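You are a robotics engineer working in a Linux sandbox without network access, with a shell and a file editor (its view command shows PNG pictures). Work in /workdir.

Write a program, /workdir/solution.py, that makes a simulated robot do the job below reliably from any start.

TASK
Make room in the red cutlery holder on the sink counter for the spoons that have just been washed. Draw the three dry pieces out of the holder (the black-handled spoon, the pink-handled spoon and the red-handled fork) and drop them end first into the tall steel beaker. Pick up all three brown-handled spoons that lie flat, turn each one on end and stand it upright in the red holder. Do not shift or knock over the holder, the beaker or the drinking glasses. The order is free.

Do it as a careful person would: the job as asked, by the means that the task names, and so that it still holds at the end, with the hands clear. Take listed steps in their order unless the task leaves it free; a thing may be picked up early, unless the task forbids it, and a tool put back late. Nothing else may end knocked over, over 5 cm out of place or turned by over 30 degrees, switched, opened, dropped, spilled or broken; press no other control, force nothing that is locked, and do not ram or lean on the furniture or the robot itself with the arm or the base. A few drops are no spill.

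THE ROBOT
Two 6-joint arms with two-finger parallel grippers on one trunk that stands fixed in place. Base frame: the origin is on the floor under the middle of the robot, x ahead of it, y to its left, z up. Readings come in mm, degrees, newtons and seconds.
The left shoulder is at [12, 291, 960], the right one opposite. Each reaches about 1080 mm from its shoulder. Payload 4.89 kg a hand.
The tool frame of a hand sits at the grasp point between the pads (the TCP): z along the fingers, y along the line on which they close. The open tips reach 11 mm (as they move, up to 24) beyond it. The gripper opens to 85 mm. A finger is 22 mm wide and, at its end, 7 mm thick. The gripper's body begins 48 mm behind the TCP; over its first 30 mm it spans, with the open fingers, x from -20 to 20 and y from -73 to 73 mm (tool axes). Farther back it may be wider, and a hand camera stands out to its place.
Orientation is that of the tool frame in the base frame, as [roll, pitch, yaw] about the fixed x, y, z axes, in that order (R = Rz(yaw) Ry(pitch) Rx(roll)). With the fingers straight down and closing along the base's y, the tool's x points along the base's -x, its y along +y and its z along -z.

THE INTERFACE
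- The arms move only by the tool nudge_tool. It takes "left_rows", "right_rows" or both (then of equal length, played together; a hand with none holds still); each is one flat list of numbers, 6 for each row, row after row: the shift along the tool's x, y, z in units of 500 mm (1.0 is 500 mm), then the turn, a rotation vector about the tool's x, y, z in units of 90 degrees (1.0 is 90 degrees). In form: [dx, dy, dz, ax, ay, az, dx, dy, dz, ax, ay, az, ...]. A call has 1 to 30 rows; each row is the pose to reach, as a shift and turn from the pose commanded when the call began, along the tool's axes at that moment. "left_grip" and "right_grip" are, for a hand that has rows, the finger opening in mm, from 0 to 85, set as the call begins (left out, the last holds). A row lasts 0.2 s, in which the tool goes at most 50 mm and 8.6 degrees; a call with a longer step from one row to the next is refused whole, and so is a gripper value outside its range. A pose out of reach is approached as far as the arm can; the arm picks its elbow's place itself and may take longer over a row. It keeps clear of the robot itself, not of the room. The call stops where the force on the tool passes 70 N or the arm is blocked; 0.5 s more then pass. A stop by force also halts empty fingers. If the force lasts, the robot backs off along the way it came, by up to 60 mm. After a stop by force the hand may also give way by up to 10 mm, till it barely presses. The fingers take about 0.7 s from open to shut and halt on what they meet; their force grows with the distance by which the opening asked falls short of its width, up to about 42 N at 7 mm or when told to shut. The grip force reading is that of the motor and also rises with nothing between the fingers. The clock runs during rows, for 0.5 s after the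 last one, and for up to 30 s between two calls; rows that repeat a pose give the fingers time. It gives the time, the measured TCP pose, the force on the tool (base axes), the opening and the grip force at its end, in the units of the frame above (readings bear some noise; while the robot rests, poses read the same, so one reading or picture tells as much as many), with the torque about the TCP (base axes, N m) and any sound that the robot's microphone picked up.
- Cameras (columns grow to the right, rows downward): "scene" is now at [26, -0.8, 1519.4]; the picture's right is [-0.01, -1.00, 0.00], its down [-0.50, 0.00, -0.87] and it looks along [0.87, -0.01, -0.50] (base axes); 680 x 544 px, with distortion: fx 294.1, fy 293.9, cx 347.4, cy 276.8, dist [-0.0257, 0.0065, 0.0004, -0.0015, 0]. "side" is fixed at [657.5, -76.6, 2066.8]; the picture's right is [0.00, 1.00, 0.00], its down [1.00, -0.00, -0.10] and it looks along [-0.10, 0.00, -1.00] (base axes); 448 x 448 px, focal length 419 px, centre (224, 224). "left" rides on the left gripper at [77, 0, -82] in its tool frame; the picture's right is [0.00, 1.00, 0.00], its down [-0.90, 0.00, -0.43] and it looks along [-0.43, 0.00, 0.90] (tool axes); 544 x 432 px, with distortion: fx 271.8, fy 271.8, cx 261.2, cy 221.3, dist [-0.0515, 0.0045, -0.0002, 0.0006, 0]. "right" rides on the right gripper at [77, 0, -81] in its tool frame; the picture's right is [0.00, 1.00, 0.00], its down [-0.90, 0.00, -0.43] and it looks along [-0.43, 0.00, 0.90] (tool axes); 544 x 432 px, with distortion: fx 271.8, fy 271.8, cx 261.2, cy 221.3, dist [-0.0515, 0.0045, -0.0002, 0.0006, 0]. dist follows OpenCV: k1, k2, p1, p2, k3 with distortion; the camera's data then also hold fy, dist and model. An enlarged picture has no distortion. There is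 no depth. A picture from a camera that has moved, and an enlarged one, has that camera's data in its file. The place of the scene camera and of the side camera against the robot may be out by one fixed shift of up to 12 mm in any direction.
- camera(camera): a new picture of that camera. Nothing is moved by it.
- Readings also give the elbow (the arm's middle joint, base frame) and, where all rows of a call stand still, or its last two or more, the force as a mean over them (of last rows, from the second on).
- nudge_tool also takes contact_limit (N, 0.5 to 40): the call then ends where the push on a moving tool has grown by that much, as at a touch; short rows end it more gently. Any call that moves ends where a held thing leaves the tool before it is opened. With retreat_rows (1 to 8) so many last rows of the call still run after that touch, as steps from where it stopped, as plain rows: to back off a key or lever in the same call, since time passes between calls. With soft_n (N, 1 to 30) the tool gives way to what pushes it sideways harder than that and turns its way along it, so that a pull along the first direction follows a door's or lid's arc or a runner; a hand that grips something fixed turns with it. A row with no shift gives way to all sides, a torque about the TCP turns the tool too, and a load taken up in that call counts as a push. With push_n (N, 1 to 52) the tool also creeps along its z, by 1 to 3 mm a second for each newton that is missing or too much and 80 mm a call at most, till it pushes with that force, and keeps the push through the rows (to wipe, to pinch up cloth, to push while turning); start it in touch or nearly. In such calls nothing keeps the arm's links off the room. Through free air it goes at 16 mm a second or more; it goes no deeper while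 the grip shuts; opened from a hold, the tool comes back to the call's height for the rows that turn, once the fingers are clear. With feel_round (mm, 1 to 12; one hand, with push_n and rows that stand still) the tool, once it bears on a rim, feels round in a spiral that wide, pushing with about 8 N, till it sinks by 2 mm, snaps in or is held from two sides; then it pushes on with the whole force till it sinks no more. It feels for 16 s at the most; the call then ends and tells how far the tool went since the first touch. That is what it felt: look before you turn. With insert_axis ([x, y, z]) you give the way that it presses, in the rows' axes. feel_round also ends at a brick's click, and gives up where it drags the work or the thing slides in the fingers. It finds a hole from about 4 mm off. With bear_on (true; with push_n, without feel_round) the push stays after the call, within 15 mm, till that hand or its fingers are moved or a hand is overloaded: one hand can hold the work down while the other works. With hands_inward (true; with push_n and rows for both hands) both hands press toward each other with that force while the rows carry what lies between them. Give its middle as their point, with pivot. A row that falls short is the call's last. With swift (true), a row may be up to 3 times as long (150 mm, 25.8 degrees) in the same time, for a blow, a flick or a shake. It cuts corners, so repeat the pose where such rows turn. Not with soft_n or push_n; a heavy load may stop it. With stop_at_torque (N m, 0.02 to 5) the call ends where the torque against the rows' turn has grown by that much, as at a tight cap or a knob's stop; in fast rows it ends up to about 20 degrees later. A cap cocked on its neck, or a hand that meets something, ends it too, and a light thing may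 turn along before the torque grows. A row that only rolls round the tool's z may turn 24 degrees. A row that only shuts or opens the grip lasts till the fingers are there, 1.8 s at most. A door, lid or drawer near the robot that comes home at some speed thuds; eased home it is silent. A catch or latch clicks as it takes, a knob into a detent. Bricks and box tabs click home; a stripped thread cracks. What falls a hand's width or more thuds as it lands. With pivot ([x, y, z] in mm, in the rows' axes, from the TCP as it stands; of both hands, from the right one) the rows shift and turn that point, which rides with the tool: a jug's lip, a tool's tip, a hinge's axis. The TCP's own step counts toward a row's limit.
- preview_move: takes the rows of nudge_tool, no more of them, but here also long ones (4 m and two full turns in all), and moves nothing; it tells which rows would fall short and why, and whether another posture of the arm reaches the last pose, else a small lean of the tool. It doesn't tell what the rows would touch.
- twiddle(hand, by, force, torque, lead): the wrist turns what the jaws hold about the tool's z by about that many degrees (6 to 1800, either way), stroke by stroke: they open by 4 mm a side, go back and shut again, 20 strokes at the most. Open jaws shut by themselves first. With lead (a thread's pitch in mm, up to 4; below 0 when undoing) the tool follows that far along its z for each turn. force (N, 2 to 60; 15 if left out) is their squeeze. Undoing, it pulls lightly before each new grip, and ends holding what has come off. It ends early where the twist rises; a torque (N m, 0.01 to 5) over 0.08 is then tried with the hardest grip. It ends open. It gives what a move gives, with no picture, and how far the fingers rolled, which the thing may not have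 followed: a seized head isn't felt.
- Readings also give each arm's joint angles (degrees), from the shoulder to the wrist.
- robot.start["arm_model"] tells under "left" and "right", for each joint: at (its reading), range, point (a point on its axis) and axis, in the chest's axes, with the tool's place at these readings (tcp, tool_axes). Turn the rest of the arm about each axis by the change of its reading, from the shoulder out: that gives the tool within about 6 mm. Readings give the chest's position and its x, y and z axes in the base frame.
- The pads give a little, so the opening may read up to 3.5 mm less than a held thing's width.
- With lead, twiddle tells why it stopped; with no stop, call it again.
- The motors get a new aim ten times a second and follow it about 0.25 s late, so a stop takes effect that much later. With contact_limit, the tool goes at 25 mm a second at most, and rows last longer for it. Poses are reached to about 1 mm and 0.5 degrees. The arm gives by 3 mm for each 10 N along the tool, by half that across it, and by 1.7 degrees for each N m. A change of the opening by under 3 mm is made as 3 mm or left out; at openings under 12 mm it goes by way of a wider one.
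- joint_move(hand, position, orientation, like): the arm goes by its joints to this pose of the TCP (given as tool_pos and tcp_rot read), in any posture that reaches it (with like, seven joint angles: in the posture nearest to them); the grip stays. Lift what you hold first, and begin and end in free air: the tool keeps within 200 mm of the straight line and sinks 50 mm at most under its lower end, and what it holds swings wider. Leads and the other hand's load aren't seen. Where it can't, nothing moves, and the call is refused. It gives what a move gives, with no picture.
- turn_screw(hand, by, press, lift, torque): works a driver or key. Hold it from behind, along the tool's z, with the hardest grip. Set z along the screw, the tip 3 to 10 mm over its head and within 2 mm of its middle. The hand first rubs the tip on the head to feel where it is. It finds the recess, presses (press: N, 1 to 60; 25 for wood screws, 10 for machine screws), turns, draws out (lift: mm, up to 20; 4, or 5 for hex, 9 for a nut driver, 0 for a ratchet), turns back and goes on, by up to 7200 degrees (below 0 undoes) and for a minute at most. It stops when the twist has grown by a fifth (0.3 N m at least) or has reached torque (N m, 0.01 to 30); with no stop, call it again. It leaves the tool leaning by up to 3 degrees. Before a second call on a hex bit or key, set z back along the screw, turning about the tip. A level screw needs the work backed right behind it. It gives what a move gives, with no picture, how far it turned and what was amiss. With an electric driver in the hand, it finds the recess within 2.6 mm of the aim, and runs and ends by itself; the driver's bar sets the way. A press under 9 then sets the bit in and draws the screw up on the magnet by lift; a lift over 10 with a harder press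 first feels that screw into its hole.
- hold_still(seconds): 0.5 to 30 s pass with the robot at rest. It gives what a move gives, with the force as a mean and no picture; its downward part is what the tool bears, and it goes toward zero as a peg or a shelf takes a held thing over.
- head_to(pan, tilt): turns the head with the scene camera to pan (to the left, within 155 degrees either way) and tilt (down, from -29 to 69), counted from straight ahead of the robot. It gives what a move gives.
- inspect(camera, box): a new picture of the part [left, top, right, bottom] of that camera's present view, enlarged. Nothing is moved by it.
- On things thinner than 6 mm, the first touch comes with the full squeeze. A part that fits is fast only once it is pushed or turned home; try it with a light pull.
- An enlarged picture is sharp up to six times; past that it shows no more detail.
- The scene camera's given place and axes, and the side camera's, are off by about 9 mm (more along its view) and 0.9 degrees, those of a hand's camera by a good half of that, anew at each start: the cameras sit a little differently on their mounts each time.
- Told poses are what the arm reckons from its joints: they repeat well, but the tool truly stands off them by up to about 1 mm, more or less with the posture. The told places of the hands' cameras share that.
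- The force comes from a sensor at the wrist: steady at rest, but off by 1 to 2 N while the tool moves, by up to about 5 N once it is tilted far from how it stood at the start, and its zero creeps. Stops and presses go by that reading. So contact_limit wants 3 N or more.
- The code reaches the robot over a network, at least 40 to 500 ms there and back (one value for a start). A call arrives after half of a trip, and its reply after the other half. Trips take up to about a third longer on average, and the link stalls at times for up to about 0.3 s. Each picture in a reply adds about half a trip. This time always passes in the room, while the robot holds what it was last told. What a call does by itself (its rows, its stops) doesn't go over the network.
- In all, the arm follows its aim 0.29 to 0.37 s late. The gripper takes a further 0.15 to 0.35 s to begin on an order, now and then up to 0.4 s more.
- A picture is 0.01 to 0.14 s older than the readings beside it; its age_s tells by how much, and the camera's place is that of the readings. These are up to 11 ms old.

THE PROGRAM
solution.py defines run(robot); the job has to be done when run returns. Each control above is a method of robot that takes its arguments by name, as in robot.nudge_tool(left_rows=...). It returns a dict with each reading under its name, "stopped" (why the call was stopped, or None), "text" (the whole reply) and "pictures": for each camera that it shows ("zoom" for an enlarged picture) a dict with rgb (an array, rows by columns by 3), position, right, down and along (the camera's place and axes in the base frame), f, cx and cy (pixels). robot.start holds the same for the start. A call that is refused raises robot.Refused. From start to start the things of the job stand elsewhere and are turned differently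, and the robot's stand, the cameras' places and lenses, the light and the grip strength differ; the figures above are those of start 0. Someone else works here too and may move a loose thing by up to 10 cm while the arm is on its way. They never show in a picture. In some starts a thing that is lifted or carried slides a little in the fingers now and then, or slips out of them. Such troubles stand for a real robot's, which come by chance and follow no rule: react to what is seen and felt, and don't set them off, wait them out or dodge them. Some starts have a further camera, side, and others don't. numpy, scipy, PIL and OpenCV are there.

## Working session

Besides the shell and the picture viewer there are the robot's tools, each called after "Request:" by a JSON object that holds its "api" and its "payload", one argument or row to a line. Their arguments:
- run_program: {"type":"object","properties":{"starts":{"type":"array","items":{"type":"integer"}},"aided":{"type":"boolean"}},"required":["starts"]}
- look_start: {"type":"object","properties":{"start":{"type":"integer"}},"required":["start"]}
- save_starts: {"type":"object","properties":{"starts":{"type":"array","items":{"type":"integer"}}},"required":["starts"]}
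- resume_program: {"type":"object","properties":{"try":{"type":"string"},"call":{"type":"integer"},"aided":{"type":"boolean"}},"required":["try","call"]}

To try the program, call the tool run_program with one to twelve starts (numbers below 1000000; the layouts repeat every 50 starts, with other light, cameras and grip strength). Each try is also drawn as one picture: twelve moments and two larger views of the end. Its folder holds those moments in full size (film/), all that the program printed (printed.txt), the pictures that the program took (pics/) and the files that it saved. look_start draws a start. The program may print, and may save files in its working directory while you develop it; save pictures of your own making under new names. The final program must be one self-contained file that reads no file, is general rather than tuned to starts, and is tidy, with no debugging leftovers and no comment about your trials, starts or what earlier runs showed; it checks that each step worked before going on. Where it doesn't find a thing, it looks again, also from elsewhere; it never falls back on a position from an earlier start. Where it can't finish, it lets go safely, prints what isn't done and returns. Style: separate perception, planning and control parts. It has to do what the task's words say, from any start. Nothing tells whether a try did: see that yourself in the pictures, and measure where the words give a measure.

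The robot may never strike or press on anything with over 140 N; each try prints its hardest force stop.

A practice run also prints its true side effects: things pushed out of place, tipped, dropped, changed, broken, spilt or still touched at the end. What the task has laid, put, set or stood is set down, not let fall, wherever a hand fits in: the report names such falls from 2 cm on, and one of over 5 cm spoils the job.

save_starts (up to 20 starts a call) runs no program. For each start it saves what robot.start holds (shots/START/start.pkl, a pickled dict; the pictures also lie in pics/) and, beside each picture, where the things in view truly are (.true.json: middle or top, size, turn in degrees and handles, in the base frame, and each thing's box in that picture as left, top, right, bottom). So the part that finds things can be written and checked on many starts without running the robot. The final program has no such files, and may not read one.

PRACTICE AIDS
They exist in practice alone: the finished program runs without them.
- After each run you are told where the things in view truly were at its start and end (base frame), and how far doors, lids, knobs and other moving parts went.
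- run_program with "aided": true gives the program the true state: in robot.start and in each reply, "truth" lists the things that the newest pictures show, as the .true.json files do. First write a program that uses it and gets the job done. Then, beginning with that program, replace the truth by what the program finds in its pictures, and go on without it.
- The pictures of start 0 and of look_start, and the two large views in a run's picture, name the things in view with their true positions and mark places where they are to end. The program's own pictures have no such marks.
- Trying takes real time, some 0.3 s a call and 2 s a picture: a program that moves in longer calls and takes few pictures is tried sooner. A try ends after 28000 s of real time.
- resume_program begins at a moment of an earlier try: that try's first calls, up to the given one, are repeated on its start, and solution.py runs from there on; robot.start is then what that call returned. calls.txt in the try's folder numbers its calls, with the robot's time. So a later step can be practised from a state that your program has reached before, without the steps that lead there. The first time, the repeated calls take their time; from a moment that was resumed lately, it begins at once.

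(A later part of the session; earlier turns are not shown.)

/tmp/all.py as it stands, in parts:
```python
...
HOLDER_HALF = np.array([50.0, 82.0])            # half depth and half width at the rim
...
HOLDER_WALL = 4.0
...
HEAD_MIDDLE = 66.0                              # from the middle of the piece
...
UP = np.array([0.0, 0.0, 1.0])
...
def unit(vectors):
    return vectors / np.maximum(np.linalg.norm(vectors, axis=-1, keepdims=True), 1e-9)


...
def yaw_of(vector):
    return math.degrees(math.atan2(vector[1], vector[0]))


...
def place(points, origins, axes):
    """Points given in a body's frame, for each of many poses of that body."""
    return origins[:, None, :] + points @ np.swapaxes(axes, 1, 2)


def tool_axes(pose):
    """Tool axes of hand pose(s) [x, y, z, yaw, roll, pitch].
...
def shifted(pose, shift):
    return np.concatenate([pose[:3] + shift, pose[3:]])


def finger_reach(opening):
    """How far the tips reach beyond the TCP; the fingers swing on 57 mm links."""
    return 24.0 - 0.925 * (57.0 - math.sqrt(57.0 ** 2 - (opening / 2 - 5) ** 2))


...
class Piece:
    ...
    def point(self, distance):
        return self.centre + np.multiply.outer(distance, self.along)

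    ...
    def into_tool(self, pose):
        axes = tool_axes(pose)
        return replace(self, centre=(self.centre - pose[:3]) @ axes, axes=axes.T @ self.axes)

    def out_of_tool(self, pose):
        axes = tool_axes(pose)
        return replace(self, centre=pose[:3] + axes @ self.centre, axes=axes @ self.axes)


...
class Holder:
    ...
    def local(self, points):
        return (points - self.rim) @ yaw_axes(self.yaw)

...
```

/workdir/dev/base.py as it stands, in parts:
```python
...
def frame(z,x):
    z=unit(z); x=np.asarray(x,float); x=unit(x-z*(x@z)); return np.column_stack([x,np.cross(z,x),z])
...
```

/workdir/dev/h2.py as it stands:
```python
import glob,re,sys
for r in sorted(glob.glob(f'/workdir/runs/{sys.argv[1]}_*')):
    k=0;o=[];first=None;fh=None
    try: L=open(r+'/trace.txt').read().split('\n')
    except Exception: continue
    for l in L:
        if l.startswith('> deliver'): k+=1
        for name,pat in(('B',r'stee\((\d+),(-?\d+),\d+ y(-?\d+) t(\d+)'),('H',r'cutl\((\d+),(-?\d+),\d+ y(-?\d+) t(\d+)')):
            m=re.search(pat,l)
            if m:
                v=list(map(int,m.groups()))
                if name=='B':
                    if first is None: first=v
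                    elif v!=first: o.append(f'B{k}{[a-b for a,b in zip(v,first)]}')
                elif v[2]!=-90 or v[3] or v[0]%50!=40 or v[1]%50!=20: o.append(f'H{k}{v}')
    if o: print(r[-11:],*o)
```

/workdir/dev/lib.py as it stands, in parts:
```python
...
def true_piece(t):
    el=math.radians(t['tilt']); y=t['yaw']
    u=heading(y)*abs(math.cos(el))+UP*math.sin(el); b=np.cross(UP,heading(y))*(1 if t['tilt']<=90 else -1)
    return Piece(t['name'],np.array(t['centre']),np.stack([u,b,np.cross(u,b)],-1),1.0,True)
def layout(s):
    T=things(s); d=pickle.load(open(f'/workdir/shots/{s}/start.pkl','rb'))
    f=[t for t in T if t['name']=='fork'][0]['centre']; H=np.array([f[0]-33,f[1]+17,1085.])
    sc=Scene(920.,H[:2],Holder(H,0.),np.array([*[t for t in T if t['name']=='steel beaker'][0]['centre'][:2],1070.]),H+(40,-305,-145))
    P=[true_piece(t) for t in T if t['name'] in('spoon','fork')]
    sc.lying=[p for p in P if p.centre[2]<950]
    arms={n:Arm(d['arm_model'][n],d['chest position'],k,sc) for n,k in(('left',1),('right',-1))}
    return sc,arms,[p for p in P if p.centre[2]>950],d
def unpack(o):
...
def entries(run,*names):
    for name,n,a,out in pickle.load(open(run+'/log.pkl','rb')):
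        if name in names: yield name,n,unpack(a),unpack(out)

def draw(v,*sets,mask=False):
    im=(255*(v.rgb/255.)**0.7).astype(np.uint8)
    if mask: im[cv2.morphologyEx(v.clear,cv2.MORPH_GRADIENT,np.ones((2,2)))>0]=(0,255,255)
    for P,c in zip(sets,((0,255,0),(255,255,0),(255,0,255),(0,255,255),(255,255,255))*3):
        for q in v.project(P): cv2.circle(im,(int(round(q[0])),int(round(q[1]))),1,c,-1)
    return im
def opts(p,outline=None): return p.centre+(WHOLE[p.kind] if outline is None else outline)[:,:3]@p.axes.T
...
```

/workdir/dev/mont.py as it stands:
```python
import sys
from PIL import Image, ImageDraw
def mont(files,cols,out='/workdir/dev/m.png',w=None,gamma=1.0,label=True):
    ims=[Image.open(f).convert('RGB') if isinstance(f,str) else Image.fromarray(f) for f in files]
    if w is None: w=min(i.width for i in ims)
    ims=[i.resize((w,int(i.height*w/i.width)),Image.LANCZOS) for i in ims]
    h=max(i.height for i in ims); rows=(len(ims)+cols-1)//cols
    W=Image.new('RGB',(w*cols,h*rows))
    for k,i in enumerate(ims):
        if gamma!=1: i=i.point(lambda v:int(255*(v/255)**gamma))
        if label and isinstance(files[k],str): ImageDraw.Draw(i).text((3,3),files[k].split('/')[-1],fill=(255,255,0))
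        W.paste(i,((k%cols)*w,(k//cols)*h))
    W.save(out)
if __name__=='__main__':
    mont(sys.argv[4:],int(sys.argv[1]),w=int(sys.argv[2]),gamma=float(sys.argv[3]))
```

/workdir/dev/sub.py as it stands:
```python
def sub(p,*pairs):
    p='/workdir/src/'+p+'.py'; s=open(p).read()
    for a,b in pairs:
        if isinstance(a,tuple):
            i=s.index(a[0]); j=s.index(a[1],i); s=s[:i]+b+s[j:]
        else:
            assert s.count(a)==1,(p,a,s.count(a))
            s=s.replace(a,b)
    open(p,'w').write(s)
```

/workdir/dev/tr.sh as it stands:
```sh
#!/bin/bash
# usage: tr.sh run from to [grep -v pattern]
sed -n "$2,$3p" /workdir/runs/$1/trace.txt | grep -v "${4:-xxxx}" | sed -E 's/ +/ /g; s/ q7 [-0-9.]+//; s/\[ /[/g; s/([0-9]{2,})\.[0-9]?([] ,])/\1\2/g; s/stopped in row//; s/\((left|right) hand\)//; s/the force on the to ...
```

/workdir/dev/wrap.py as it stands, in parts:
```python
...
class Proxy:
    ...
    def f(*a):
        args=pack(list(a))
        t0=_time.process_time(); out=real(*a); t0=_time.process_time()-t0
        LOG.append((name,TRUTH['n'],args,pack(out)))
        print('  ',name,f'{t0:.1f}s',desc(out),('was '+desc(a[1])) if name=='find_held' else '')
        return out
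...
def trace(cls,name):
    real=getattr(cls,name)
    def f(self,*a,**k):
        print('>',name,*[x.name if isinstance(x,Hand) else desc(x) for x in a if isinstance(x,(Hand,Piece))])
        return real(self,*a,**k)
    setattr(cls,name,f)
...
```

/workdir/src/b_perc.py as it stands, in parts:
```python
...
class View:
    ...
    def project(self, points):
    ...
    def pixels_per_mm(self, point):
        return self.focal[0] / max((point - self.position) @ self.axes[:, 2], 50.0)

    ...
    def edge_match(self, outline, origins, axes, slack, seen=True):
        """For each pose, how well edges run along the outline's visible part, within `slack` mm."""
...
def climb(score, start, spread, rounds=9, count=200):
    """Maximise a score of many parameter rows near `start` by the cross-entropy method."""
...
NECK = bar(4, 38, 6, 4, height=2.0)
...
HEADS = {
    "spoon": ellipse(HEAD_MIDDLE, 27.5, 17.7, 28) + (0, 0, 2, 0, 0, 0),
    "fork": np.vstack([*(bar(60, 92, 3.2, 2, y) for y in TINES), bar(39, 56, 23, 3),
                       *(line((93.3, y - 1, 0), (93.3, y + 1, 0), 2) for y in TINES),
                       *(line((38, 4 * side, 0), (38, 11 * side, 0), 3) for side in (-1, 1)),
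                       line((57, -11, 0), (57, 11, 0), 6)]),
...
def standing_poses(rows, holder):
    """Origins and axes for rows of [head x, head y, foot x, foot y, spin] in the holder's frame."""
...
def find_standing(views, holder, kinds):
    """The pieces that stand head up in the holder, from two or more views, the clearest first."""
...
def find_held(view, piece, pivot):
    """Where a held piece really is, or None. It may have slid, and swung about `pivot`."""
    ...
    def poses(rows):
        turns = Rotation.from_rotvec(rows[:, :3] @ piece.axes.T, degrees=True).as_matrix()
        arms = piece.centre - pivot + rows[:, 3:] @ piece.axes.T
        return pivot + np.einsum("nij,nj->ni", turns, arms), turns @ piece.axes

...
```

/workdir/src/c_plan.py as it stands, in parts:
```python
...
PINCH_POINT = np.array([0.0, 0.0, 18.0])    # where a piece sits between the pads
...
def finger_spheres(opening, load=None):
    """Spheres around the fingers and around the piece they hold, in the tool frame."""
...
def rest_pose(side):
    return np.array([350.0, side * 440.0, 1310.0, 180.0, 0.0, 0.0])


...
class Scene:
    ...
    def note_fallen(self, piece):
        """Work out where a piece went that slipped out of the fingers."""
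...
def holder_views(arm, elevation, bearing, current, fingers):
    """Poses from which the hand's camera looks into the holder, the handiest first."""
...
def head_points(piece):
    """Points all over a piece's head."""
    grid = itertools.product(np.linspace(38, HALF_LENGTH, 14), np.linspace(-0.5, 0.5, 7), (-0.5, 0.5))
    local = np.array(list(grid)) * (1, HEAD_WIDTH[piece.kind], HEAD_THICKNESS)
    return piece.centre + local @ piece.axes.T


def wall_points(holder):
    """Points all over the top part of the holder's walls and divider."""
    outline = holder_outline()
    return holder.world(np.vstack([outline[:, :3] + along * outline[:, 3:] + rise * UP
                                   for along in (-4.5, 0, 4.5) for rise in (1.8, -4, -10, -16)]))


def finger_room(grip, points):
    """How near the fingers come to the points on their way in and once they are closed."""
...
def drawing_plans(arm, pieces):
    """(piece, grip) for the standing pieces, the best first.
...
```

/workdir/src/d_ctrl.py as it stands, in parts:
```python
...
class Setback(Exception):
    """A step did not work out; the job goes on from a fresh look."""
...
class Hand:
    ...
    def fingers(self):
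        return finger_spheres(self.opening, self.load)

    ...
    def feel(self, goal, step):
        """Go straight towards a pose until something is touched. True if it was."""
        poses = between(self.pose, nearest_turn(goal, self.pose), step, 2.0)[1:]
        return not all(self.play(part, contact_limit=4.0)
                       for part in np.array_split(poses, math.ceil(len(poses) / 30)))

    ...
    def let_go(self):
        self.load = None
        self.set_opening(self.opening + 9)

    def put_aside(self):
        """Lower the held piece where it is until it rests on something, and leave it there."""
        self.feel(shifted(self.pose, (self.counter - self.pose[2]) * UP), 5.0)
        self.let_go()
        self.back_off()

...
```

```bash
cd /workdir && python3 dev/h2.py 029; W=190 dev/tr.sh 029_start116 50 170 'find_holder'
```

```text
29_start116 H1[840, -25, -92, 0]
29_start120 B1[0, 0, -1, 0]
29_start121 B3[0, 0, -1, 0]
 #44 t103 r [607 -293 1118 -30 -0.1 56] o 30 F [-2.1, 1.7, -1.8]  11 : TOUCH
 T spoo(604,-287,1016 y-43 t78 f924)
 find_beaker 0.3s None 
 #46 t105 r [607 -293 1118 -30 -0.1 56] o 38 F [-2.6, 1.7, -2.5] 
 #47 t107 r [576 -276 1174 -30 -0.1 56] o 38 F [-2.1, 1.7, -2.5] 
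> draw
 #48 t109 r [653 -73 1113 6.7 0.2 58] o 85 F [-3.4, 3.7, -1.1] 
 T spoo(607,-287,1015 y-37 t77 f924)
 #50 t112 r [713 -13 1133 -8.1 -0.1 47] o 85 F [-2.8, 3.7, 0.2] 
 find_standing 3.6s spoon[851 -10 1011] y14 e69 s0.91; fork[868 -45 1014] y-1 e78 s0.84 
 #52 t120 r [714 -13 1132 -8. -0.1 47] o 39 F [-2.7, 2.6, -0.8] 
 #53 t122 r [842 0.5 1147 -4.5 0.5 58] o 39 F [-3.8, 4.7, -1.0] 
 #54 t126 r [865 -1.5 1103 -4.9 1. 59] o 39 F [-3.3, 4.4, -1.0] 
 #55 t127 r [865 -3.6 1109 -4.9 0.6 59] o 8.8 F [-4.4, 2.2, 6.9] 
 #56 t130 r [864 -4. 1110 -4.8 0.5 59] o 38 F [-3.4, 5.1, -1.2] 
 #57 t131 r [844 0.9 1140 -4.4 1.4 58] o 38 F [-3.1, 4.5, -2.1] 
Setback: the fingers closed to 9 mm instead of 30 mm
 #58 t132 r [845 1.2 1160 -4.5 1.4 58] o 38 F [-2.8, 4.3, -1.2] 
> draw
 #59 t135 r [653 -72 1113 6.3 0.1 58] o 85 F [-3.2, 4.9, -1.0] 
 T fork(826,-41,1011 y177 t112 f924) spoo(839,-9,1012 y-14 t92 f921) cutl(840,-25,1002 y-92 t0 f920)
 #61 t138 r [714 -3.4 1132 -9.7 -0.4 47] o 85 F [-2.7, 3.0, -0.8] 
 find_standing 3.4s 
 #63 t144 r [734 52 1122 -36 0. 52] o 85 F [-1.7, 1.3, -2.1] 
 #65 t148 r [704 -9.3 1087 -6.6 0.1 67] o 85 F [-3.7, 4.5, -2.4] 
 #67 t151 r [717 -43 1137 8.8 0. 45] o 85 F [-3.0, 3.7, -1.3] 
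 find_standing 5.1s 
 #69 t163 r [677 -91 1119 -114 -0. 26] o 85 F [0.6, -3.1, -1.1] 
 #70 t167 r [639 -136 1104 129 0.1 9.4] o 85 F [0.4, -0.1, -0.5] 
 #71 t171 r [780 -161 1095 67 -0.3 55] o 85 F [-3.6, 4.0, 0.1] 
 #73 t175 r [643 -180 1142 38 0.3 60] o 85 F [-3.6, 5.6, -0.1] 
 #75 t178 r [734 -92 1133 33 0.1 47] o 85 F [-3.5, 4.6, 0.2] 
 find_standing 5.4s 
 #77 t188 r [777 -53 1201 26 -0.2 9.7] o 85 F [-0.7, 1.0, 0.2] 
 #79 t191 r [866 -31 1178 26 0.2 27] o 85 F [-1.7, 2.3, -0.1] 
 find_standing 3.8s fork[829 -40 1010] y178 e68 s0.67 
 #81 t199 r [867 -31 1177 26 0. 27] o 39 F [-2.3, 2.4, 0.9] 
 #82 t206 r [689 -108 1146 130 -0.2 18] o 39 F [-0.2, -0.6, 0.6] 
 #83 t211 r [690 -38 1147 -84 0. 6.5] o 39 F [-0.1, -0.7, 0.0] 
 #84 t215 r [765 -32 1146 -7.6 -0.3 59] o 39 F [-2.9, 3.9, -1.7] 
 #85 t219 r [787 -35 1104 -7.6 -0.3 59 ] o 39 F [-3.2, 3.3, -1.1] 
 #86 t220 r [787 -35 1104 -7.7 -0.4 59 ] o 19 F [-3.0, 3.4, -0.9] 
 #87 t224 r [830 -64 1312 2. -0.1 37 ] o 19 F [-2.6, 2.6, -1.1] 
> deliver
 T fork(832,-65,1211 y33 t90 f1118) spoo(838,-9,1012 y-14 t92 f921)
 find_held 0.4s None was fork[834 -64 1208] y46 e90 s0.67
Setback: the fork does not show clearly in the fingers
 #89 t226 r [820 -66 1332 2. -0.1 37] o 19 F [-2.4, 2.8, -0.9] 
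> deliver
 T fork(822,-66,1231 y45 t90 f1139)
 find_held 0.4s None was fork[825 -66 1229] y104 e90 s0.67
Setback: the fork does not show clearly in the fingers
> deliver
 T fork(822,-66,1232 y49 t90 f1139)
 find_held 0.3s None was fork[825 -66 1229] y104 e90 s0.67
Setback: the fork does not show clearly in the fingers
> lay_down
Setback: there is no room to lay the fork down
> lay_down
Setback: there is no room to lay the fork down
> lay_down
Setback: there is no room to lay the fork down
> lay_down
Setback: there is no room to lay the fork down
> lay_down
Setback: there is no room to lay the fork down
> lay_down
Setback: there is no room to lay the fork down
> lay_down
Setback: there is no room to lay the fork down
> lay_down
Setback: there is no room to lay the fork down
> lay_down
Setback: there is no room to lay the fork down
 #92 t238 r [820 -66 1193 2. -0.1 37] o 19 F [-1.9, 3.0, -1.1] 
 #93 t242 r [820 -66 1117 2. -0.1 37] o 19 F [-3.1, 3.8, 0.3]  17 : TOUCH
 #94 t244 r [820 -66 1117 2. -0.1 37] o 28 F [-3.4, 3.6, -0.6] 
 #95 t245 r [820 -66 1157 2. -0.1 37] o 28 F [-2.6, 2.4, 0.0] 
 #96 t249 r [576 -259 1237 -92 -0.2 18] o 85 F [0.5, -1.7, -1.1] 
 #97 t252 r [350 -441 1309 -179 -0.3 -0.4] o 85 F [0.1, 0.2, -1.1] 
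Not done: a dry spoon is not in the beaker; a dry fork is not in the beaker; a washed spoon is not in the holder; a washed spoon is not in the holder; a washed spoon is not in the holder
```

```bash
cd /workdir/dev && cat > s17.py <<'EOF'
from lib import *
import re
rows=[]
for r in sorted(glob.glob('/workdir/runs/02[4-9]_*')+glob.glob('/workdir/runs/03*_*')):
    L=open(r+'/trace.txt').read().split('\n')
    calls={}
    for l in L:
        m=re.match(r'\s+#(\d+) t\S+ [rl] \[(.*?)\] o (\S+) F',l)
        if m: calls[int(m[1])]=(np.array(m[2].split(),float),float(m[3]))
    E=[(n,out) for name,n,a,out in pickle.load(open(r+'/log.pkl','rb')) if name=='find_standing']
    pool=[]
    for n,out in E:
        pool+=unpack(out)
        if all(n+k in calls for k in(1,2,3,4)) and calls[n+1][1]<45:
            k=n+2
            while k+1 in calls and abs(calls[k+1][1]-calls[k][1])<2.5: k+=1
            if k+1 in calls and pool:
                pose=calls[k][0]; A=tool_axes(pose); pin=pose[:3]+A@PINCH_POINT
                p=min(pool,key=lambda p:np.linalg.norm(p.point(85)-pin)-30*p.score); h=p.into_tool(pose)
                rows.append((round(math.degrees(math.asin(abs(h.axes[1,2])))),round(math.degrees(math.asin(h.axes[1,0]))),round(h.point(85)[1],1),p.kind,round(calls[k+1][1]),round(pose[3]),round(pose[5]),round(np.linalg.norm(calls[k+1][0][:3]-pose[:3]),1),r[-12:],k))
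            pool=[]
print(len(rows),np.bincount([r[0]//4 for r in rows]))
for r in sorted(rows)[-22:]: print(*r)
EOF
python3 s17.py; cat > s18.py <<'EOF'
from lib import *
r='/workdir/runs/029_start116'; ims=[]
for name,n,a,out in entries(r,'find_standing'):
    if n>55 or n==51:
        for v in a[0][(n==51):]: ims.append(draw(v))
mont(ims[:12],4,w=400)
EOF
python3 s18.py
```

```text
158 [93 60  0  3  0  2]
7 -2 2.8 spoon 31 5 52 0.0 /025_start58 60
7 -2 2.9 spoon 30 6 52 0.1 /026_start74 66
7 -2 3.3 spoon 30 7 52 0.1 /024_start55 53
7 -2 3.4 spoon 30 8 52 0.2 /026_start67 54
7 -1 0.2 spoon 30 7 52 0.2 /025_start64 47
7 -1 1.8 spoon 31 -9 59 0.3 /027_start78 63
7 1 -2.3 fork 20 7 59 0.1 /024_start61 51
7 1 -2.0 fork 20 7 52 1.1 029_start117 51
7 3 -1.3 spoon 30 2 52 0.1 027_start105 30
7 3 -0.8 spoon 30 2 52 0.2 027_start101 30
7 3 -0.2 spoon 30 5 52 1.2 /024_start61 30
7 3 -0.0 spoon 30 3 52 0.2 029_start120 30
7 3 0.1 spoon 30 5 52 0.2 028_start107 32
7 3 0.2 spoon 30 2 52 0.2 /024_start55 32
7 3 0.3 spoon 30 6 52 0.6 /027_start78 32
7 3 0.7 spoon 30 1 52 0.1 029_start115 32
7 3 0.8 spoon 30 3 52 0.1 028_start113 32
13 -5 -0.3 spoon 32 3 52 0.1 027_start102 75
13 4 -1.2 spoon 30 4 59 0.2 /024_start56 47
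14 -3 -1.4 spoon 30 5 52 0.1 /026_start74 45
20 -8 1.0 spoon 9 -5 59 6.0 029_start116 54
20 7 0.6 spoon 31 35 38 0.3 /026_start76 54
```

View /workdir/dev/m.png

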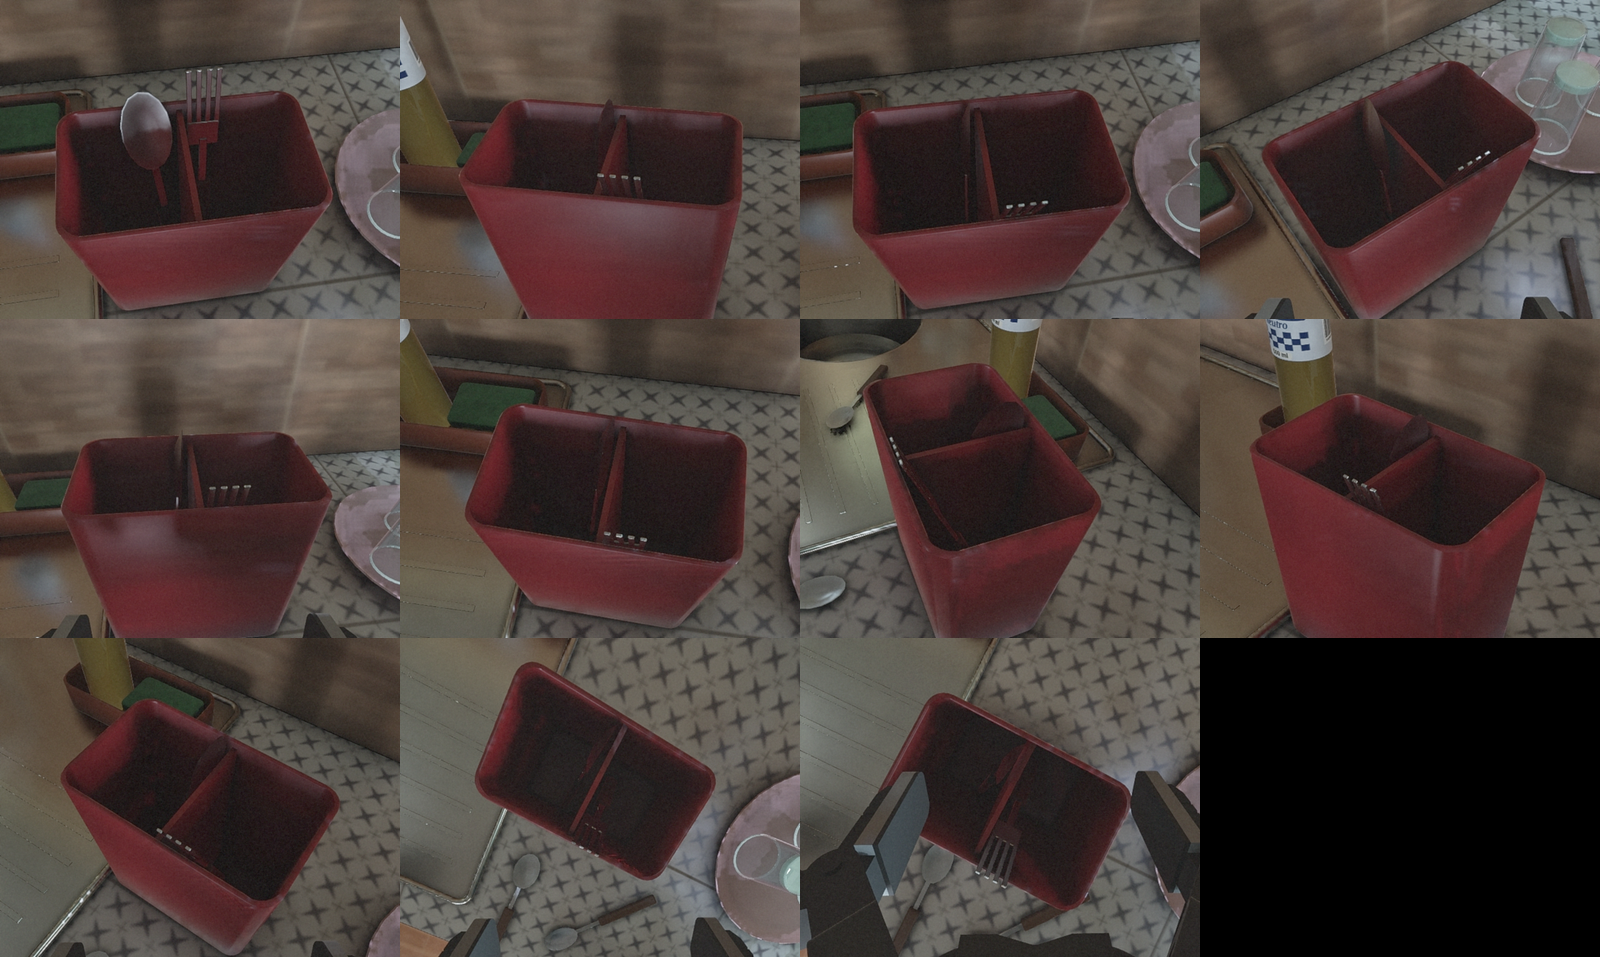

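```bash
cd /workdir/dev && python3 - <<'EOF'
from sub import sub
sub('c_plan',('''            cost = (abs(skew) + abs(slope - roll) + 0.5 * abs(pitch - max(52, 55 - lean))
                    + 350 / bite - 350 / max(over_rim, 7) + 0.5 * max(abs(yaw) - 30, 0) + 25 * by_faces)
''','''            cost = (twist + abs(slope - roll) + 0.5 * abs(pitch - max(52, 55 - lean))
                    + 350 / bite - 350 / max(over_rim, 7) + 0.5 * max(abs(yaw) - 30, 0))
'''),
('''        roll = np.clip(slope, -most_roll, most_roll)
''','''        roll = np.clip(slope, -most_roll, most_roll)
        twist = 25 + abs(skew) if by_faces else skew ** 2 / 7   # a head squeezed askew spins round
'''))
EOF
cat > s19.py <<'EOF'
from lib import *
def show(H,p,g,P):
    low=g.at[:3]+tool_axes(g.at)@(-11,0,finger_reach(g.width))
    oth=np.reshape([head_points(o) for o in P if o is not p],(-1,3)); h=p.into_tool(g.at)
    return f"{p.kind[0]}{H.local(p.point(92.5)).round().astype(int)} w{g.width:.0f} {g.at[3:].round().astype(int)} skew{math.degrees(math.asin(abs(h.axes[1,2]))):.0f} aside{h.point(85)[1]:.1f} lvl{low[2]-H.rim[2]:.0f} room {min(finger_room(g,oth),99):.1f} wall {finger_room(g,wall_points(H)):.1f}"
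for r,N in(('029_start116',51),('026_start76',49),('026_start74',None),('027_start102',None),('024_start56',None)):
  for name,n,a,out in entries('/workdir/runs/'+r,'find_standing'):
    if N and n!=N or len(out)<2: continue
    sc,arms,st,d=layout(int(r.split('start')[1])%50); sc.holder=H=a[1]; sc.counter=H.rim[2]-165; sc.dry=list(a[2]); t0=time.time()
    for p,g in itertools.islice(drawing_plans(arms['right'],out),2): print(r,n,show(H,p,g,out),round(time.time()-t0,1))
_d=distinct
def distinct(c,l,f): return _d(c,0.2,f)
for name,n,a,out in entries('/workdir/runs/029_start116','find_standing'):
    if n>55:
        for p in find_standing(a[0],a[1],['spoon']*3): print(n,p.centre,p.point(66),p.axes[:,2].round(2),round(p.score,2))
EOF
python3 s19.py
```

```text
029_start116 51 s[43 27 13] w30 [ 9  1 45] skew7 aside1.3 lvl2 room 1.5 wall 2.7 1.4
029_start116 51 f[ 48 -17  21] w19 [-3  0 52] skew0 aside-0.0 lvl13 room 2.2 wall 12.6 1.8
026_start76 49 s[ 33 -17  23] w30 [ 5  1 52] skew0 aside0.0 lvl2 room 6.2 wall 6.6 0.6Traceback (most recent call last):
  File "/workdir/dev/s19.py", line 10, in <module>
    for p,g in itertools.islice(drawing_plans(arms['right'],out),2): print(r,n,show(H,p,g,out),round(time.time()-t0,1))
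                                                                               ~~~~^^^^^^^^^^^
  File "/workdir/dev/s19.py", line 5, in show
    return f"{p.kind[0]}{H.local(p.point(92.5)).round().astype(int)} w{g.width:.0f} {g.at[3:].round().astype(int)} skew{math.degrees(math.asin(abs(h.axes[1,2]))):.0f} aside{h.point(85)[1]:.1f} lvl{low[2]-H.rim[2]:.0f} room {min(finger_room(g,oth),99):.1f} wall {finger_room(g,wall_points(H)):.1f}"
                                                                                                                                     ~~~~~~~~~^^^^^^^^^^^^^^^^^^
ValueError: math domain error
```

```bash
cd /workdir/dev && sed -i 's/math.asin(abs(h.axes\[1,2\]))/math.asin(min(1,abs(h.axes[1,2])))/' s19.py && python3 s19.py
```

```text
029_start116 51 s[43 27 13] w30 [ 9  1 45] skew7 aside1.3 lvl2 room 1.5 wall 2.7 1.4
029_start116 51 f[ 48 -17  21] w19 [-3  0 52] skew0 aside-0.0 lvl13 room 2.2 wall 12.6 1.8
026_start76 49 s[ 33 -17  23] w30 [ 5  1 52] skew0 aside0.0 lvl2 room 6.2 wall 6.6 0.6
026_start76 49 s[ 33 -17  23] w5 [95  8 59] skew90 aside1.5 lvl4 room 16.2 wall 2.2 6.0
026_start74 27 s[ 35 -20  10] w30 [-5 -1 59] skew0 aside-0.0 lvl-1 room 3.1 wall 2.9 0.6
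026_start74 27 s[41 27 15] w30 [10  0 52] skew7 aside-0.0 lvl7 room 2.2 wall 6.9 1.5
026_start74 36 s[ 38 -18  20] w30 [ 5  4 52] skew14 aside-0.7 lvl0 room 4.4 wall 5.4 1.8
026_start74 36 s[43 27 13] w30 [29  0 38] skew13 aside0.4 lvl2 room 2.8 wall 1.5 2.9
026_start74 42 s[ 32 -17  22] w30 [29  2 45] skew7 aside0.3 lvl-0 room 10.7 wall 2.4 0.9
026_start74 42 s[43 26 13] w5 [90 20 52] skew77 aside-0.0 lvl5 room 3.4 wall 2.6 5.0
026_start74 63 s[42 27 14] w30 [ 6 -1 52] skew7 aside2.6 lvl-1 room 2.7 wall 4.2 0.9
026_start74 63 f[ 45 -17  23] w19 [ 2  0 52] skew0 aside-1.5 lvl13 room 2.1 wall 12.5 1.2
027_start102 27 s[ 39 -20   7] w30 [-6 -2 52] skew0 aside0.0 lvl-1 room 2.3 wall 3.3 0.7
027_start102 27 s[46 27 11] w30 [ 9  1 38] skew6 aside-1.6 lvl2 room 2.8 wall 2.0 1.3
027_start102 50 f[ 45 -17  22] w19 [ 1  0 52] skew0 aside-3.0 lvl7 room 2.6 wall 6.7 0.7
027_start102 50 s[44 27 12] w30 [ 9  0 52] skew7 aside2.7 lvl-1 room 2.4 wall 1.7 1.0
024_start56 29 s[ 36 -20  10] w30 [-2  1 52] skew0 aside-0.0 lvl-1 room 4.7 wall 3.3 0.4
024_start56 29 s[44 27 12] w30 [ 8  0 38] skew7 aside-0.2 lvl2 room 1.2 wall 2.0 1.6
024_start56 38 s[ 45 -19  17] w30 [ 4 -1 59] skew13 aside-0.7 lvl-1 room 3.0 wall 2.7 3.4
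024_start56 38 s[ 45 -19  17] w5 [80 17 59] skew90 aside1.5 lvl5 room 20.3 wall 2.1 6.1
024_start56 44 s[ 32 -15  23] w30 [ 5 -5 52] skew7 aside1.3 lvl1 room 3.2 wall 3.9 1.1
024_start56 44 s[43 27 13] w30 [35 -1 38] skew20 aside0.6 lvl2 room 3.2 wall 2.2 6.2
024_start56 66 s[43 26 13] w30 [ 5 -1 52] skew7 aside1.2 lvl-1 room 1.3 wall 3.3 0.9
024_start56 66 f[ 46 -17  23] w19 [ 9  1 52] skew7 aside-1.3 lvl7 room 2.8 wall 6.7 1.0
```

```bash
cd /workdir/dev && cat > s20.py <<'EOF'
from lib import *
import lib
_d=distinct
lib.distinct=lambda c,l,f:_d(c,0.2,f)
ims=[]
for name,n,a,out in entries('/workdir/runs/029_start116','find_standing'):
    if n>55:
        P=find_standing(a[0],a[1],['spoon']*3)
        for p in P: print(n,p.centre,p.point(66),p.axes[:,2].round(2),round(p.score,2))
        if n in(68,76):
            for v in a[0]:
                c=v.project(np.array([860,-20,1075.])); k=400/(110*v.pixels_per_mm(a[1].rim))
                M=np.array([[k,0,200-c[0]*k],[0,k,200-c[1]*k]]); im=cv2.warpAffine((255*(v.rgb/255.)**0.5).astype(np.uint8),M,(400,400),flags=cv2.INTER_CUBIC)
                for q in v.project(opts(P[0]))@M[:,:2].T+M[:,2]: cv2.circle(im,(int(round(q[0])),int(round(q[1]))),1,(0,255,0),-1)
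                ims.append(im)
print([t for t in a[0][0].truth if t['name']=='spoon'][:2])
mont(ims,3,w=400)
EOF
python3 s20.py
```

```text
62 [ 802.6  -58.9 1005.7] [ 793.8  -28.6 1063.7] [-1.   0.  -0.1] 0.35
62 [ 824.4   42.7 1011.1] [ 846.6   35.8 1072.8] [-0.7  0.6  0.3] 0.32
62 [ 829.6  -37.9 1010.8] [ 852.8  -33.  1072.4] [-0.5  0.9  0.1] 0.31
68 [836.9 -60.3 997.4] [ 802.2  -81.3 1049.5] [-0.7 -0.4 -0.6] 0.47
68 [839.4   8.6 993.4] [ 806.3  -20.5 1042.5] [-0.6 -0.4 -0.7] 0.42
68 [ 824.5    6.9 1004.9] [ 801.1   29.7 1062.2] [-0.9 -0.3 -0.3] 0.38
76 [ 832.5  -59.4 1001.5] [ 803.7  -36.7 1056.4] [-0.8  0.4 -0.6] 0.38
76 [ 821.1  -85.6 1010. ] [ 836.5 -105.5 1070.9] [-0.4 -0.9 -0.2] 0.34
76 [ 824.2   -2.9 1006.7] [ 798.1   12.4 1065.4] [-0.9 -0.4 -0.3] 0.32
80 [ 832.3  -39.7 1003.1] [ 797.6  -40.9 1059.2] [-0.6  0.7 -0.4] 0.41
80 [ 852.7   12.1 1005.3] [ 871.7   38.  1062.9] [-0.4 -0.8  0.5] 0.34
80 [ 821.1   39.4 1014. ] [ 804.7   36.2 1077.9] [-0.9  0.3 -0.2] 0.32
[{'name': 'spoon', 'centre': [607.0, -287.0, 1015.0], 'size': [185.0, 30.0, 8.0], 'yaw': -37.0, 'tilt': 77, 'foot_top_z': [924.0, 1106.0]}, {'name': 'spoon', 'centre': [839.0, -9.0, 1012.0], 'size': [185.0, 30.0, 8.0], 'yaw': -14.0, 'tilt': 92, 'foot_top_z': [921.0, 1103.0]}]
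```

View /workdir/dev/m.png

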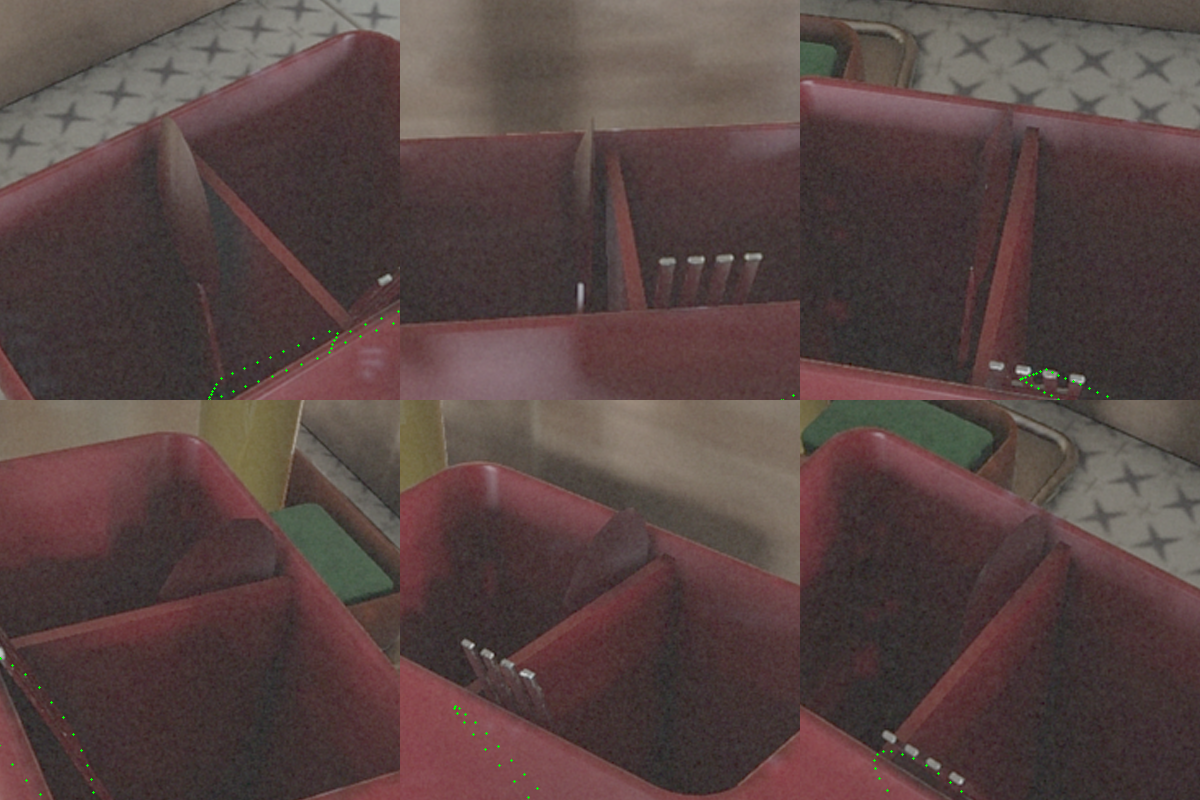

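```bash
cd /workdir/dev && cat s7.py; cat > s21.py <<'EOF'
from lib import *
import lib
old=standing_score
def new(rows, outline, views, holder, slack, power=1):
    origins, axes = standing_poses(rows, holder)
    points = holder.local(place(outline[:, :3], origins, axes))
    inner = HOLDER_HALF - HOLDER_WALL
    total, weight = 0.0, 0.0
    for view in views:
        eye = holder.local(view.position)
        crossing = eye[:2] + (points - eye)[..., :2] * eye[2] / (eye[2] - points[..., 2:])
        seen = (points[..., 2] > 0) | (np.abs(crossing) < inner).all(-1) & ((crossing[...,1]*points[...,1]>0)|(points[...,2]>-4))
        sight = unit(view.position - origins - HEAD_MIDDLE * axes[:, :, 0])
        facing = np.abs((sight * axes[:, :, 2]).sum(1))
        total += facing * view.edge_match(outline, origins, axes, slack, seen)
        weight += facing
    trespass = (np.maximum(np.abs(rows[:, 2:4]) - inner, 0).sum(1)
                + np.maximum(-rows[:, 3] * np.sign(rows[:, 1]), 0))
    return total / np.maximum(weight, 0.9) - 0.01 * trespass
O=np.vstack([HEADS['spoon'],NECK]); V=[]
for name,n,a,out in entries('/workdir/runs/029_start116','find_standing'):
    if n>55:
        H=a[1]; row=np.array([*H.local(np.array([864,-15.3,0]))[:2],*H.local(np.array([804,-0.2,0]))[:2],80.]); V+=a[0]
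        for f in(old,new):
            fit,s=climb(lambda t:f(t,O,a[0],H,0.4),row,(1.5,1.5,4,4,6),count=300)
            print(n,f.__name__,fit,round(s,2),[round(float(f(fit[None],O,[v]*20,H,0.4)[0]),2) for v in a[0]])
print(row)
sc,arms,st,d=layout(16)
for n,A in arms.items():
    print(n,[(e,b) for e in(35,50,65) for b in(-90,-70,-55,-40,40,55,70,90) if holder_views(A,e,b,rest_pose(A.side),finger_spheres(85))])
EOF
python3 s21.py
```

```text
from lib import *
R=[r for r in sorted(glob.glob('/workdir/runs/01[3-7]_*'))+glob.glob('/workdir/runs/022*') if os.path.exists(r+'/log.pkl')]
for r in R[int(sys.argv[1])::2]:
    o=[]
    for i,(name,n,a,out) in enumerate(entries(r,'find_standing')):
        if i>4: break
        views,H,kinds=a[:3]
        T=list({tuple(t['centre']):true_piece(t) for v in views[-1:] for t in v.truth if t['name'] in('spoon','fork') and (np.abs(H.local(np.array(t['centre']))[:2])<HOLDER_HALF).all()}.values())
        P=find_standing(views,H,kinds); o.append(f'| {len(T)}:')
        for p in P:
            d=min([np.linalg.norm(p.point(85)-t.point(85)) for t in T if t.kind==p.kind],default=99)
            o.append(f"{p.kind[0]}{p.score*100:.0f}"+('' if d<9 else f'G{np.round(H.local(p.point(85))).astype(int)}'))
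    print(r[-11:],*o,flush=True)
62 standing_score [ 25.8  10.9 -40.9  25.8  81.1] 0.21 [0.45, 0.55]
62 new [ 27.6  10.8 -44.   23.6  78.7] 0.24 [0.44, 0.51]
68 standing_score [ 23.6  10.7 -36.8  25.6  83.2] 0.3 [0.56, 0.39, 0.46]
68 new [ 23.6  10.8 -36.6  25.9  83.1] 0.3 [0.56, 0.39, 0.46]
76 standing_score [ 24.2  11.  -40.8  20.2  83.5] 0.24 [0.22, 0.28, 0.24]
76 new [ 23.8   9.1 -34.9  23.9  81. ] 0.41 [0.49, 0.31, 0.4]
80 standing_score [ 25.5  14.5 -44.   19.9  46.2] 0.16 [0.25, 0.21]
80 new [ 25.5  14.5 -44.   19.9  46.2] 0.16 [0.25, 0.21]
[ 23.1  10.3 -37.3  23.5  80. ]
left [(35, -90), (35, -70), (35, -55), (35, -40), (35, 40), (50, -90), (50, -70), (50, -55), (50, -40), (50, 40), (65, -90), (65, -70), (65, -55), (65, -40), (65, 40)]
right [(35, -55), (35, -40), (35, 40), (35, 55), (35, 70), (35, 90), (50, -55), (50, -40), (50, 40), (50, 55), (50, 70), (50, 90), (65, -55), (65, -40), (65, 40), (65, 55), (65, 70), (65, 90)]
```

```bash
cd /workdir/dev && python3 - <<'EOF'
from sub import sub
sub('b_perc',('''        seen = (points[..., 2] > 0) | (np.abs(crossing) < inner).all(-1)
''','''        past_divider = (crossing[..., 1] * points[..., 1] > 0) | (points[..., 2] > -HOLDER_WALL)
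        seen = (points[..., 2] > 0) | ((np.abs(crossing) < inner).all(-1) & past_divider)
'''),
('''    """Where a held piece really is, or None. It may have slid, and swung about `pivot`."""
''','''    """Where a held piece really is, or None. It may have slid, and swung about `pivot`.

    A piece that points at the camera shows only once it has swung away.
    """
'''),
('''    origins, axes = poses(fit[None])
    return replace(piece, centre=origins[0], axes=axes[0], score=quality) if quality > 0.37 else None
''','''    if quality < 0.37:
        return piece if abs((view.position - piece.centre) @ piece.axes[:, 2]) < 18 else None
    origins, axes = poses(fit[None])
    return replace(piece, centre=origins[0], axes=axes[0], score=quality)
'''))
sub('d_ctrl',('''    (0.56, ((35, 70), (30, 40), (50, 35))),
''','''    (0.56, ((32, -55), (52, -55), (32, -35))),
    (0.56, ((35, 70), (30, 40), (50, 35))),
'''),
('''        self.feel(shifted(self.pose, (self.counter - self.pose[2]) * UP), 5.0)
        self.let_go()
''','''        self.feel(shifted(self.pose, (self.counter - self.pose[2]) * UP), 5.0)
        self.arm.scene.note_fallen(self.load.out_of_tool(self.pose))
        self.let_go()
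'''),
('''        """Lay the held piece where it is easy to take by its head."""''','''        """Lay the held piece where it is easy to take by its head, if the grip allows that."""'''),
('''            raise Setback(f"there is no room to lay the {hand.load.kind} down")
''','''            hand.put_aside()
            return
'''),
)
sub('c_plan',('"""Work out where a piece went that slipped out of the fingers."""','"""Work out where a piece went that left the fingers short of its goal."""'))
EOF
cat > s22.py <<'EOF'
from lib import *
R=sorted(glob.glob('/workdir/runs/02[4-9]_*'))
def d(P,T,H):
    return [f"{p.kind[0]}{p.score*100:.0f}"+('' if min([np.linalg.norm(p.point(85)-t.point(85)) for t in T if t.kind==p.kind],default=99)<9 else f'G{np.round(H.local(p.point(85))).astype(int)}') for p in P]
k=0
for r in R[int(sys.argv[1])::2]:
    for i,(name,n,a,out) in enumerate(entries(r,'find_standing')):
        if i>5: break
        views,H,kinds=a[:3]
        T=list({tuple(t['centre']):true_piece(t) for v in views for t in v.truth if t['name'] in('spoon','fork') and (np.abs(H.local(np.array(t['centre']))[:2])<HOLDER_HALF).all()}.values())
        P=find_standing(views,H,kinds); k+=1
        if len(P)!=len(out) or any(abs(p.score-q.score)>0.04 for p,q in zip(P,out)) or any(min(np.linalg.norm(p.point(85)-q.point(85)) for q in out)>2.5 for p in P): print(r[-12:],n,len(T),*d(out,T,H),'->',*d(P,T,H),flush=True)
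print(k)
EOF
(timeout 570 python3 s22.py 0 > a0.txt 2>&1 & timeout 570 python3 s22.py 1 > a1.txt 2>&1; wait); cat a0.txt a1.txt
```

```text
/024_start54 27 3 s89 s86 -> s89 s88 f53G[29  1  0]
/024_start69 27 3 s90 s86 -> s90 s88 f54G[29  1  0]
/025_start65 51 2 s86 f76 -> s86 f80
/025_start65 59 2 f78 s56 -> s81 f79
/026_start70 27 3 s90 s87 -> s91 s87 f50G[31  1 -1]
/026_start74 27 3 s89 s85 -> s90 s87 f51G[29  1  0]
/027_start78 29 3 s90 s84 -> s89 s87 f50G[28  1  0]
028_start106 29 3 s90 s85 -> s90 s87 f52G[30  2  0]
028_start112 27 3 s91 s88 -> s92 s90 f54G[29  1  0]
028_start112 36 3 s92 s86 -> s93 s86 f52G[30  2  0]
87
/024_start75 29 3 s91 s87 -> s93 s88 f50G[30  1  0]
/026_start76 49 3 s80 s65 -> s80 s69
/026_start76 77 2 s66 -> s69
027_start101 27 3 s89 s86 -> s89 s88 f53G[29  1  1]
028_start111 29 3 s91 s86 -> s91 s87 f51G[30  1 -1]
029_start121 77 1 f78 -> f82
84
```

```bash
cd /workdir/dev && python3 - <<'EOF'
from sub import sub
sub('b_perc',(('def standing_score','        sight = unit(view.position - origins - HEAD'),'''def in_sight(points, eye):
    """Which points the holder's walls and divider leave in plain sight; all in the holder's frame."""
    def crossing(height):
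        return eye[:2] + (points - eye)[..., :2] * (eye[2] - height) / (eye[2] - points[..., 2:])

    at_rim, at_divider = crossing(0.0), crossing(-HOLDER_WALL)[..., 1]
    return (((points[..., 2] > 0) | (np.abs(at_rim) < HOLDER_HALF - HOLDER_WALL).all(-1))
            & ((points[..., 2] > -HOLDER_WALL) | (at_divider * points[..., 1] > 0))
            & (np.abs(at_divider) > HOLDER_WALL / 2 + 1.5))


def standing_score(rows, outline, views, holder, slack):
    """Edge match of the part of each posed outline that is in sight."""
    origins, axes = standing_poses(rows, holder)
    points = holder.local(place(outline[:, :3], origins, axes))
    inner = HOLDER_HALF - HOLDER_WALL
    total, weight = 0.0, 0.0
    for view in views:
        seen = in_sight(points, holder.local(view.position))
'''))
EOF
(timeout 575 python3 s22.py 0 > a0.txt 2>&1 & timeout 575 python3 s22.py 1 > a1.txt 2>&1; wait); cat a0.txt a1.txt
```

```text
/025_start65 51 2 s86 f76 -> s86 f82
/025_start65 59 2 f78 s56 -> s81 f77
/026_start70 36 3 s91 s73 -> s90 s77
/026_start74 36 3 s90 s70 -> s90 s69
87
/025_start58 36 3 s91 s80 -> s91 s79
/025_start64 38 3 s89 s71 -> s88 s67
/026_start76 49 3 s80 s65 -> s80 s69
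/026_start76 77 2 s66 -> s68
/026_start76 85 2 s58 -> s58
028_start107 84 1 f73 -> f74
028_start113 29 3 s90 s79 -> s89 s84
029_start121 77 1 f78 -> f83
84
```

```bash
cd /workdir/dev && cat > s23.py <<'EOF'
from lib import *
import lib
for r,N in(('026_start74',36),('025_start58',36),('026_start76',85),('026_start76',77),('025_start64',38),('026_start70',36),('028_start107',84)):
    for name,n,a,out in entries('/workdir/runs/'+r,'find_standing'):
        if n!=N: continue
        views,H,kinds=a[:3]
        T=list({tuple(t['centre']):true_piece(t) for v in views for t in v.truth if t['name'] in('spoon','fork') and (np.abs(H.local(np.array(t['centre']))[:2])<HOLDER_HALF).all()}.values())
        t0=time.time(); P=find_standing(views,H,kinds); o=[]
        for p in(out[-1],P[-1]):
            t=min([t for t in T if t.kind==p.kind],key=lambda t:np.linalg.norm(p.point(85)-t.point(85))); o+=[p.point(85)-t.point(85),round(yaw_of(p.axes[:,2]))]
        print(r,n,*o,round(time.time()-t0,1))
_d=distinct
lib.distinct=lambda c,l,f:_d(c,0.2,f)
for name,n,a,out in entries('/workdir/runs/029_start116','find_standing','find_held'):
    if n>55 and name=='find_standing':
        print(n,*[f'{p.kind} {a[1].local(p.point(66))} {p.score:.2f}' for p in find_standing(a[0],a[1],['spoon','spoon','fork'])])
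    elif n>55: print(n,find_held(*a) is a[1],(a[0].position-a[1].centre)@a[1].axes[:,2])
EOF
python3 s23.py; cd ..; cat dev/mkresume.py; sed -n 56,60p runs/029_start116/calls.txt | cut -c1-150
```

```text
026_start74 36 [ 4.  -1.5 -2.3] -160 [-5.4 -0.8  2. ] -163 3.8
025_start58 36 [-2.1 -0.2 -1.1] 180 [-4.8 -0.1  1. ] 176 3.7
026_start76 85 [-2.  -2.4  1.5] 178 [ 1.7  0.6 -0.4] 179 5.4
026_start76 77 [-1.5  1.2 -0.1] -170 [-4.2  1.8  0.8] -171 5.4
025_start64 38 [ 2.4 -0.6 -2.2] -165 [-3.8  0.6  0.8] -166 3.8
026_start70 36 [ 6.7 -1.4 -4.2] 177 [-6.3  0.5  2. ] -179 4.0
028_start107 84 [-1.6 -0.5  1.9] 179 [ 1.2 -0.7  1.2] 177 2.4
62 fork [-49.1 -68.5 -14.5] 0.43 spoon [ 27.3   6.1 -18.5] 0.40 spoon [  5.3  60.6 -11.7] 0.32
68 fork [-35.  -18.  -11.7] 0.46 spoon [-33.7 -56.4 -22.9] 0.45 spoon [-38.  -40.1 -30. ] 0.40
76 fork [-44.2  50.6 -22.4] 0.40 spoon [ 24.3   5.8 -13.8] 0.40 spoon [ -1.5 -80.4 -13.6] 0.34
80 fork [-35.6 -15.5 -12.8] 0.67 spoon [ 29.1  63.9 -21.6] 0.34 spoon [-37.8  60.   -6.6] 0.32
88 True -5.6980973826528905
90 True -5.999437397735779
91 True -5.999605254306211
# usage: mkresume.py run  -> prints a shim that skips the survey
import sys; sys.path.insert(0,'/workdir/dev')
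from lib import *
r='/workdir/runs/'+sys.argv[1]; G={}
for name,n,a,out in entries(r,'calibrate','find_tray','find_beaker','find_holder'):
    if n>10 and name not in G: G[name]=out
d=pickle.load(open('/workdir/shots/0/start.pkl','rb'))
print(f'''
_ji=Job.__init__
def ji(self,robot):
    robot.start=dict(robot.start,arm_model={json.loads(json.dumps(d['arm_model'],default=lambda o:o.tolist()))},pictures={{n:robot.camera(camera=n)['pictures'][n] for n in('left','right')}})
    _ji(self,robot); s=self.scene; self.surveyed=True
    s.holder=Holder(np.array({G['find_holder'].rim.tolist()}),0.); s.origin=s.holder.rim[:2]; s.beaker=np.array({G['find_beaker'].tolist()}); s.tray=np.array({G['find_tray'].tolist()})
    self.hands[0].mount,self.hands[0].counter=np.array({G['calibrate'][0].tolist()}),{float(G['calibrate'][1])}; s.counter=self.hands[0].counter
Job.__init__=ji
''')
56 130.3 s nudge_tool
57 131.7 s nudge_tool
58 132.9 s nudge_tool
59 135.6 s nudge_tool
60 135.8 s inspect
```

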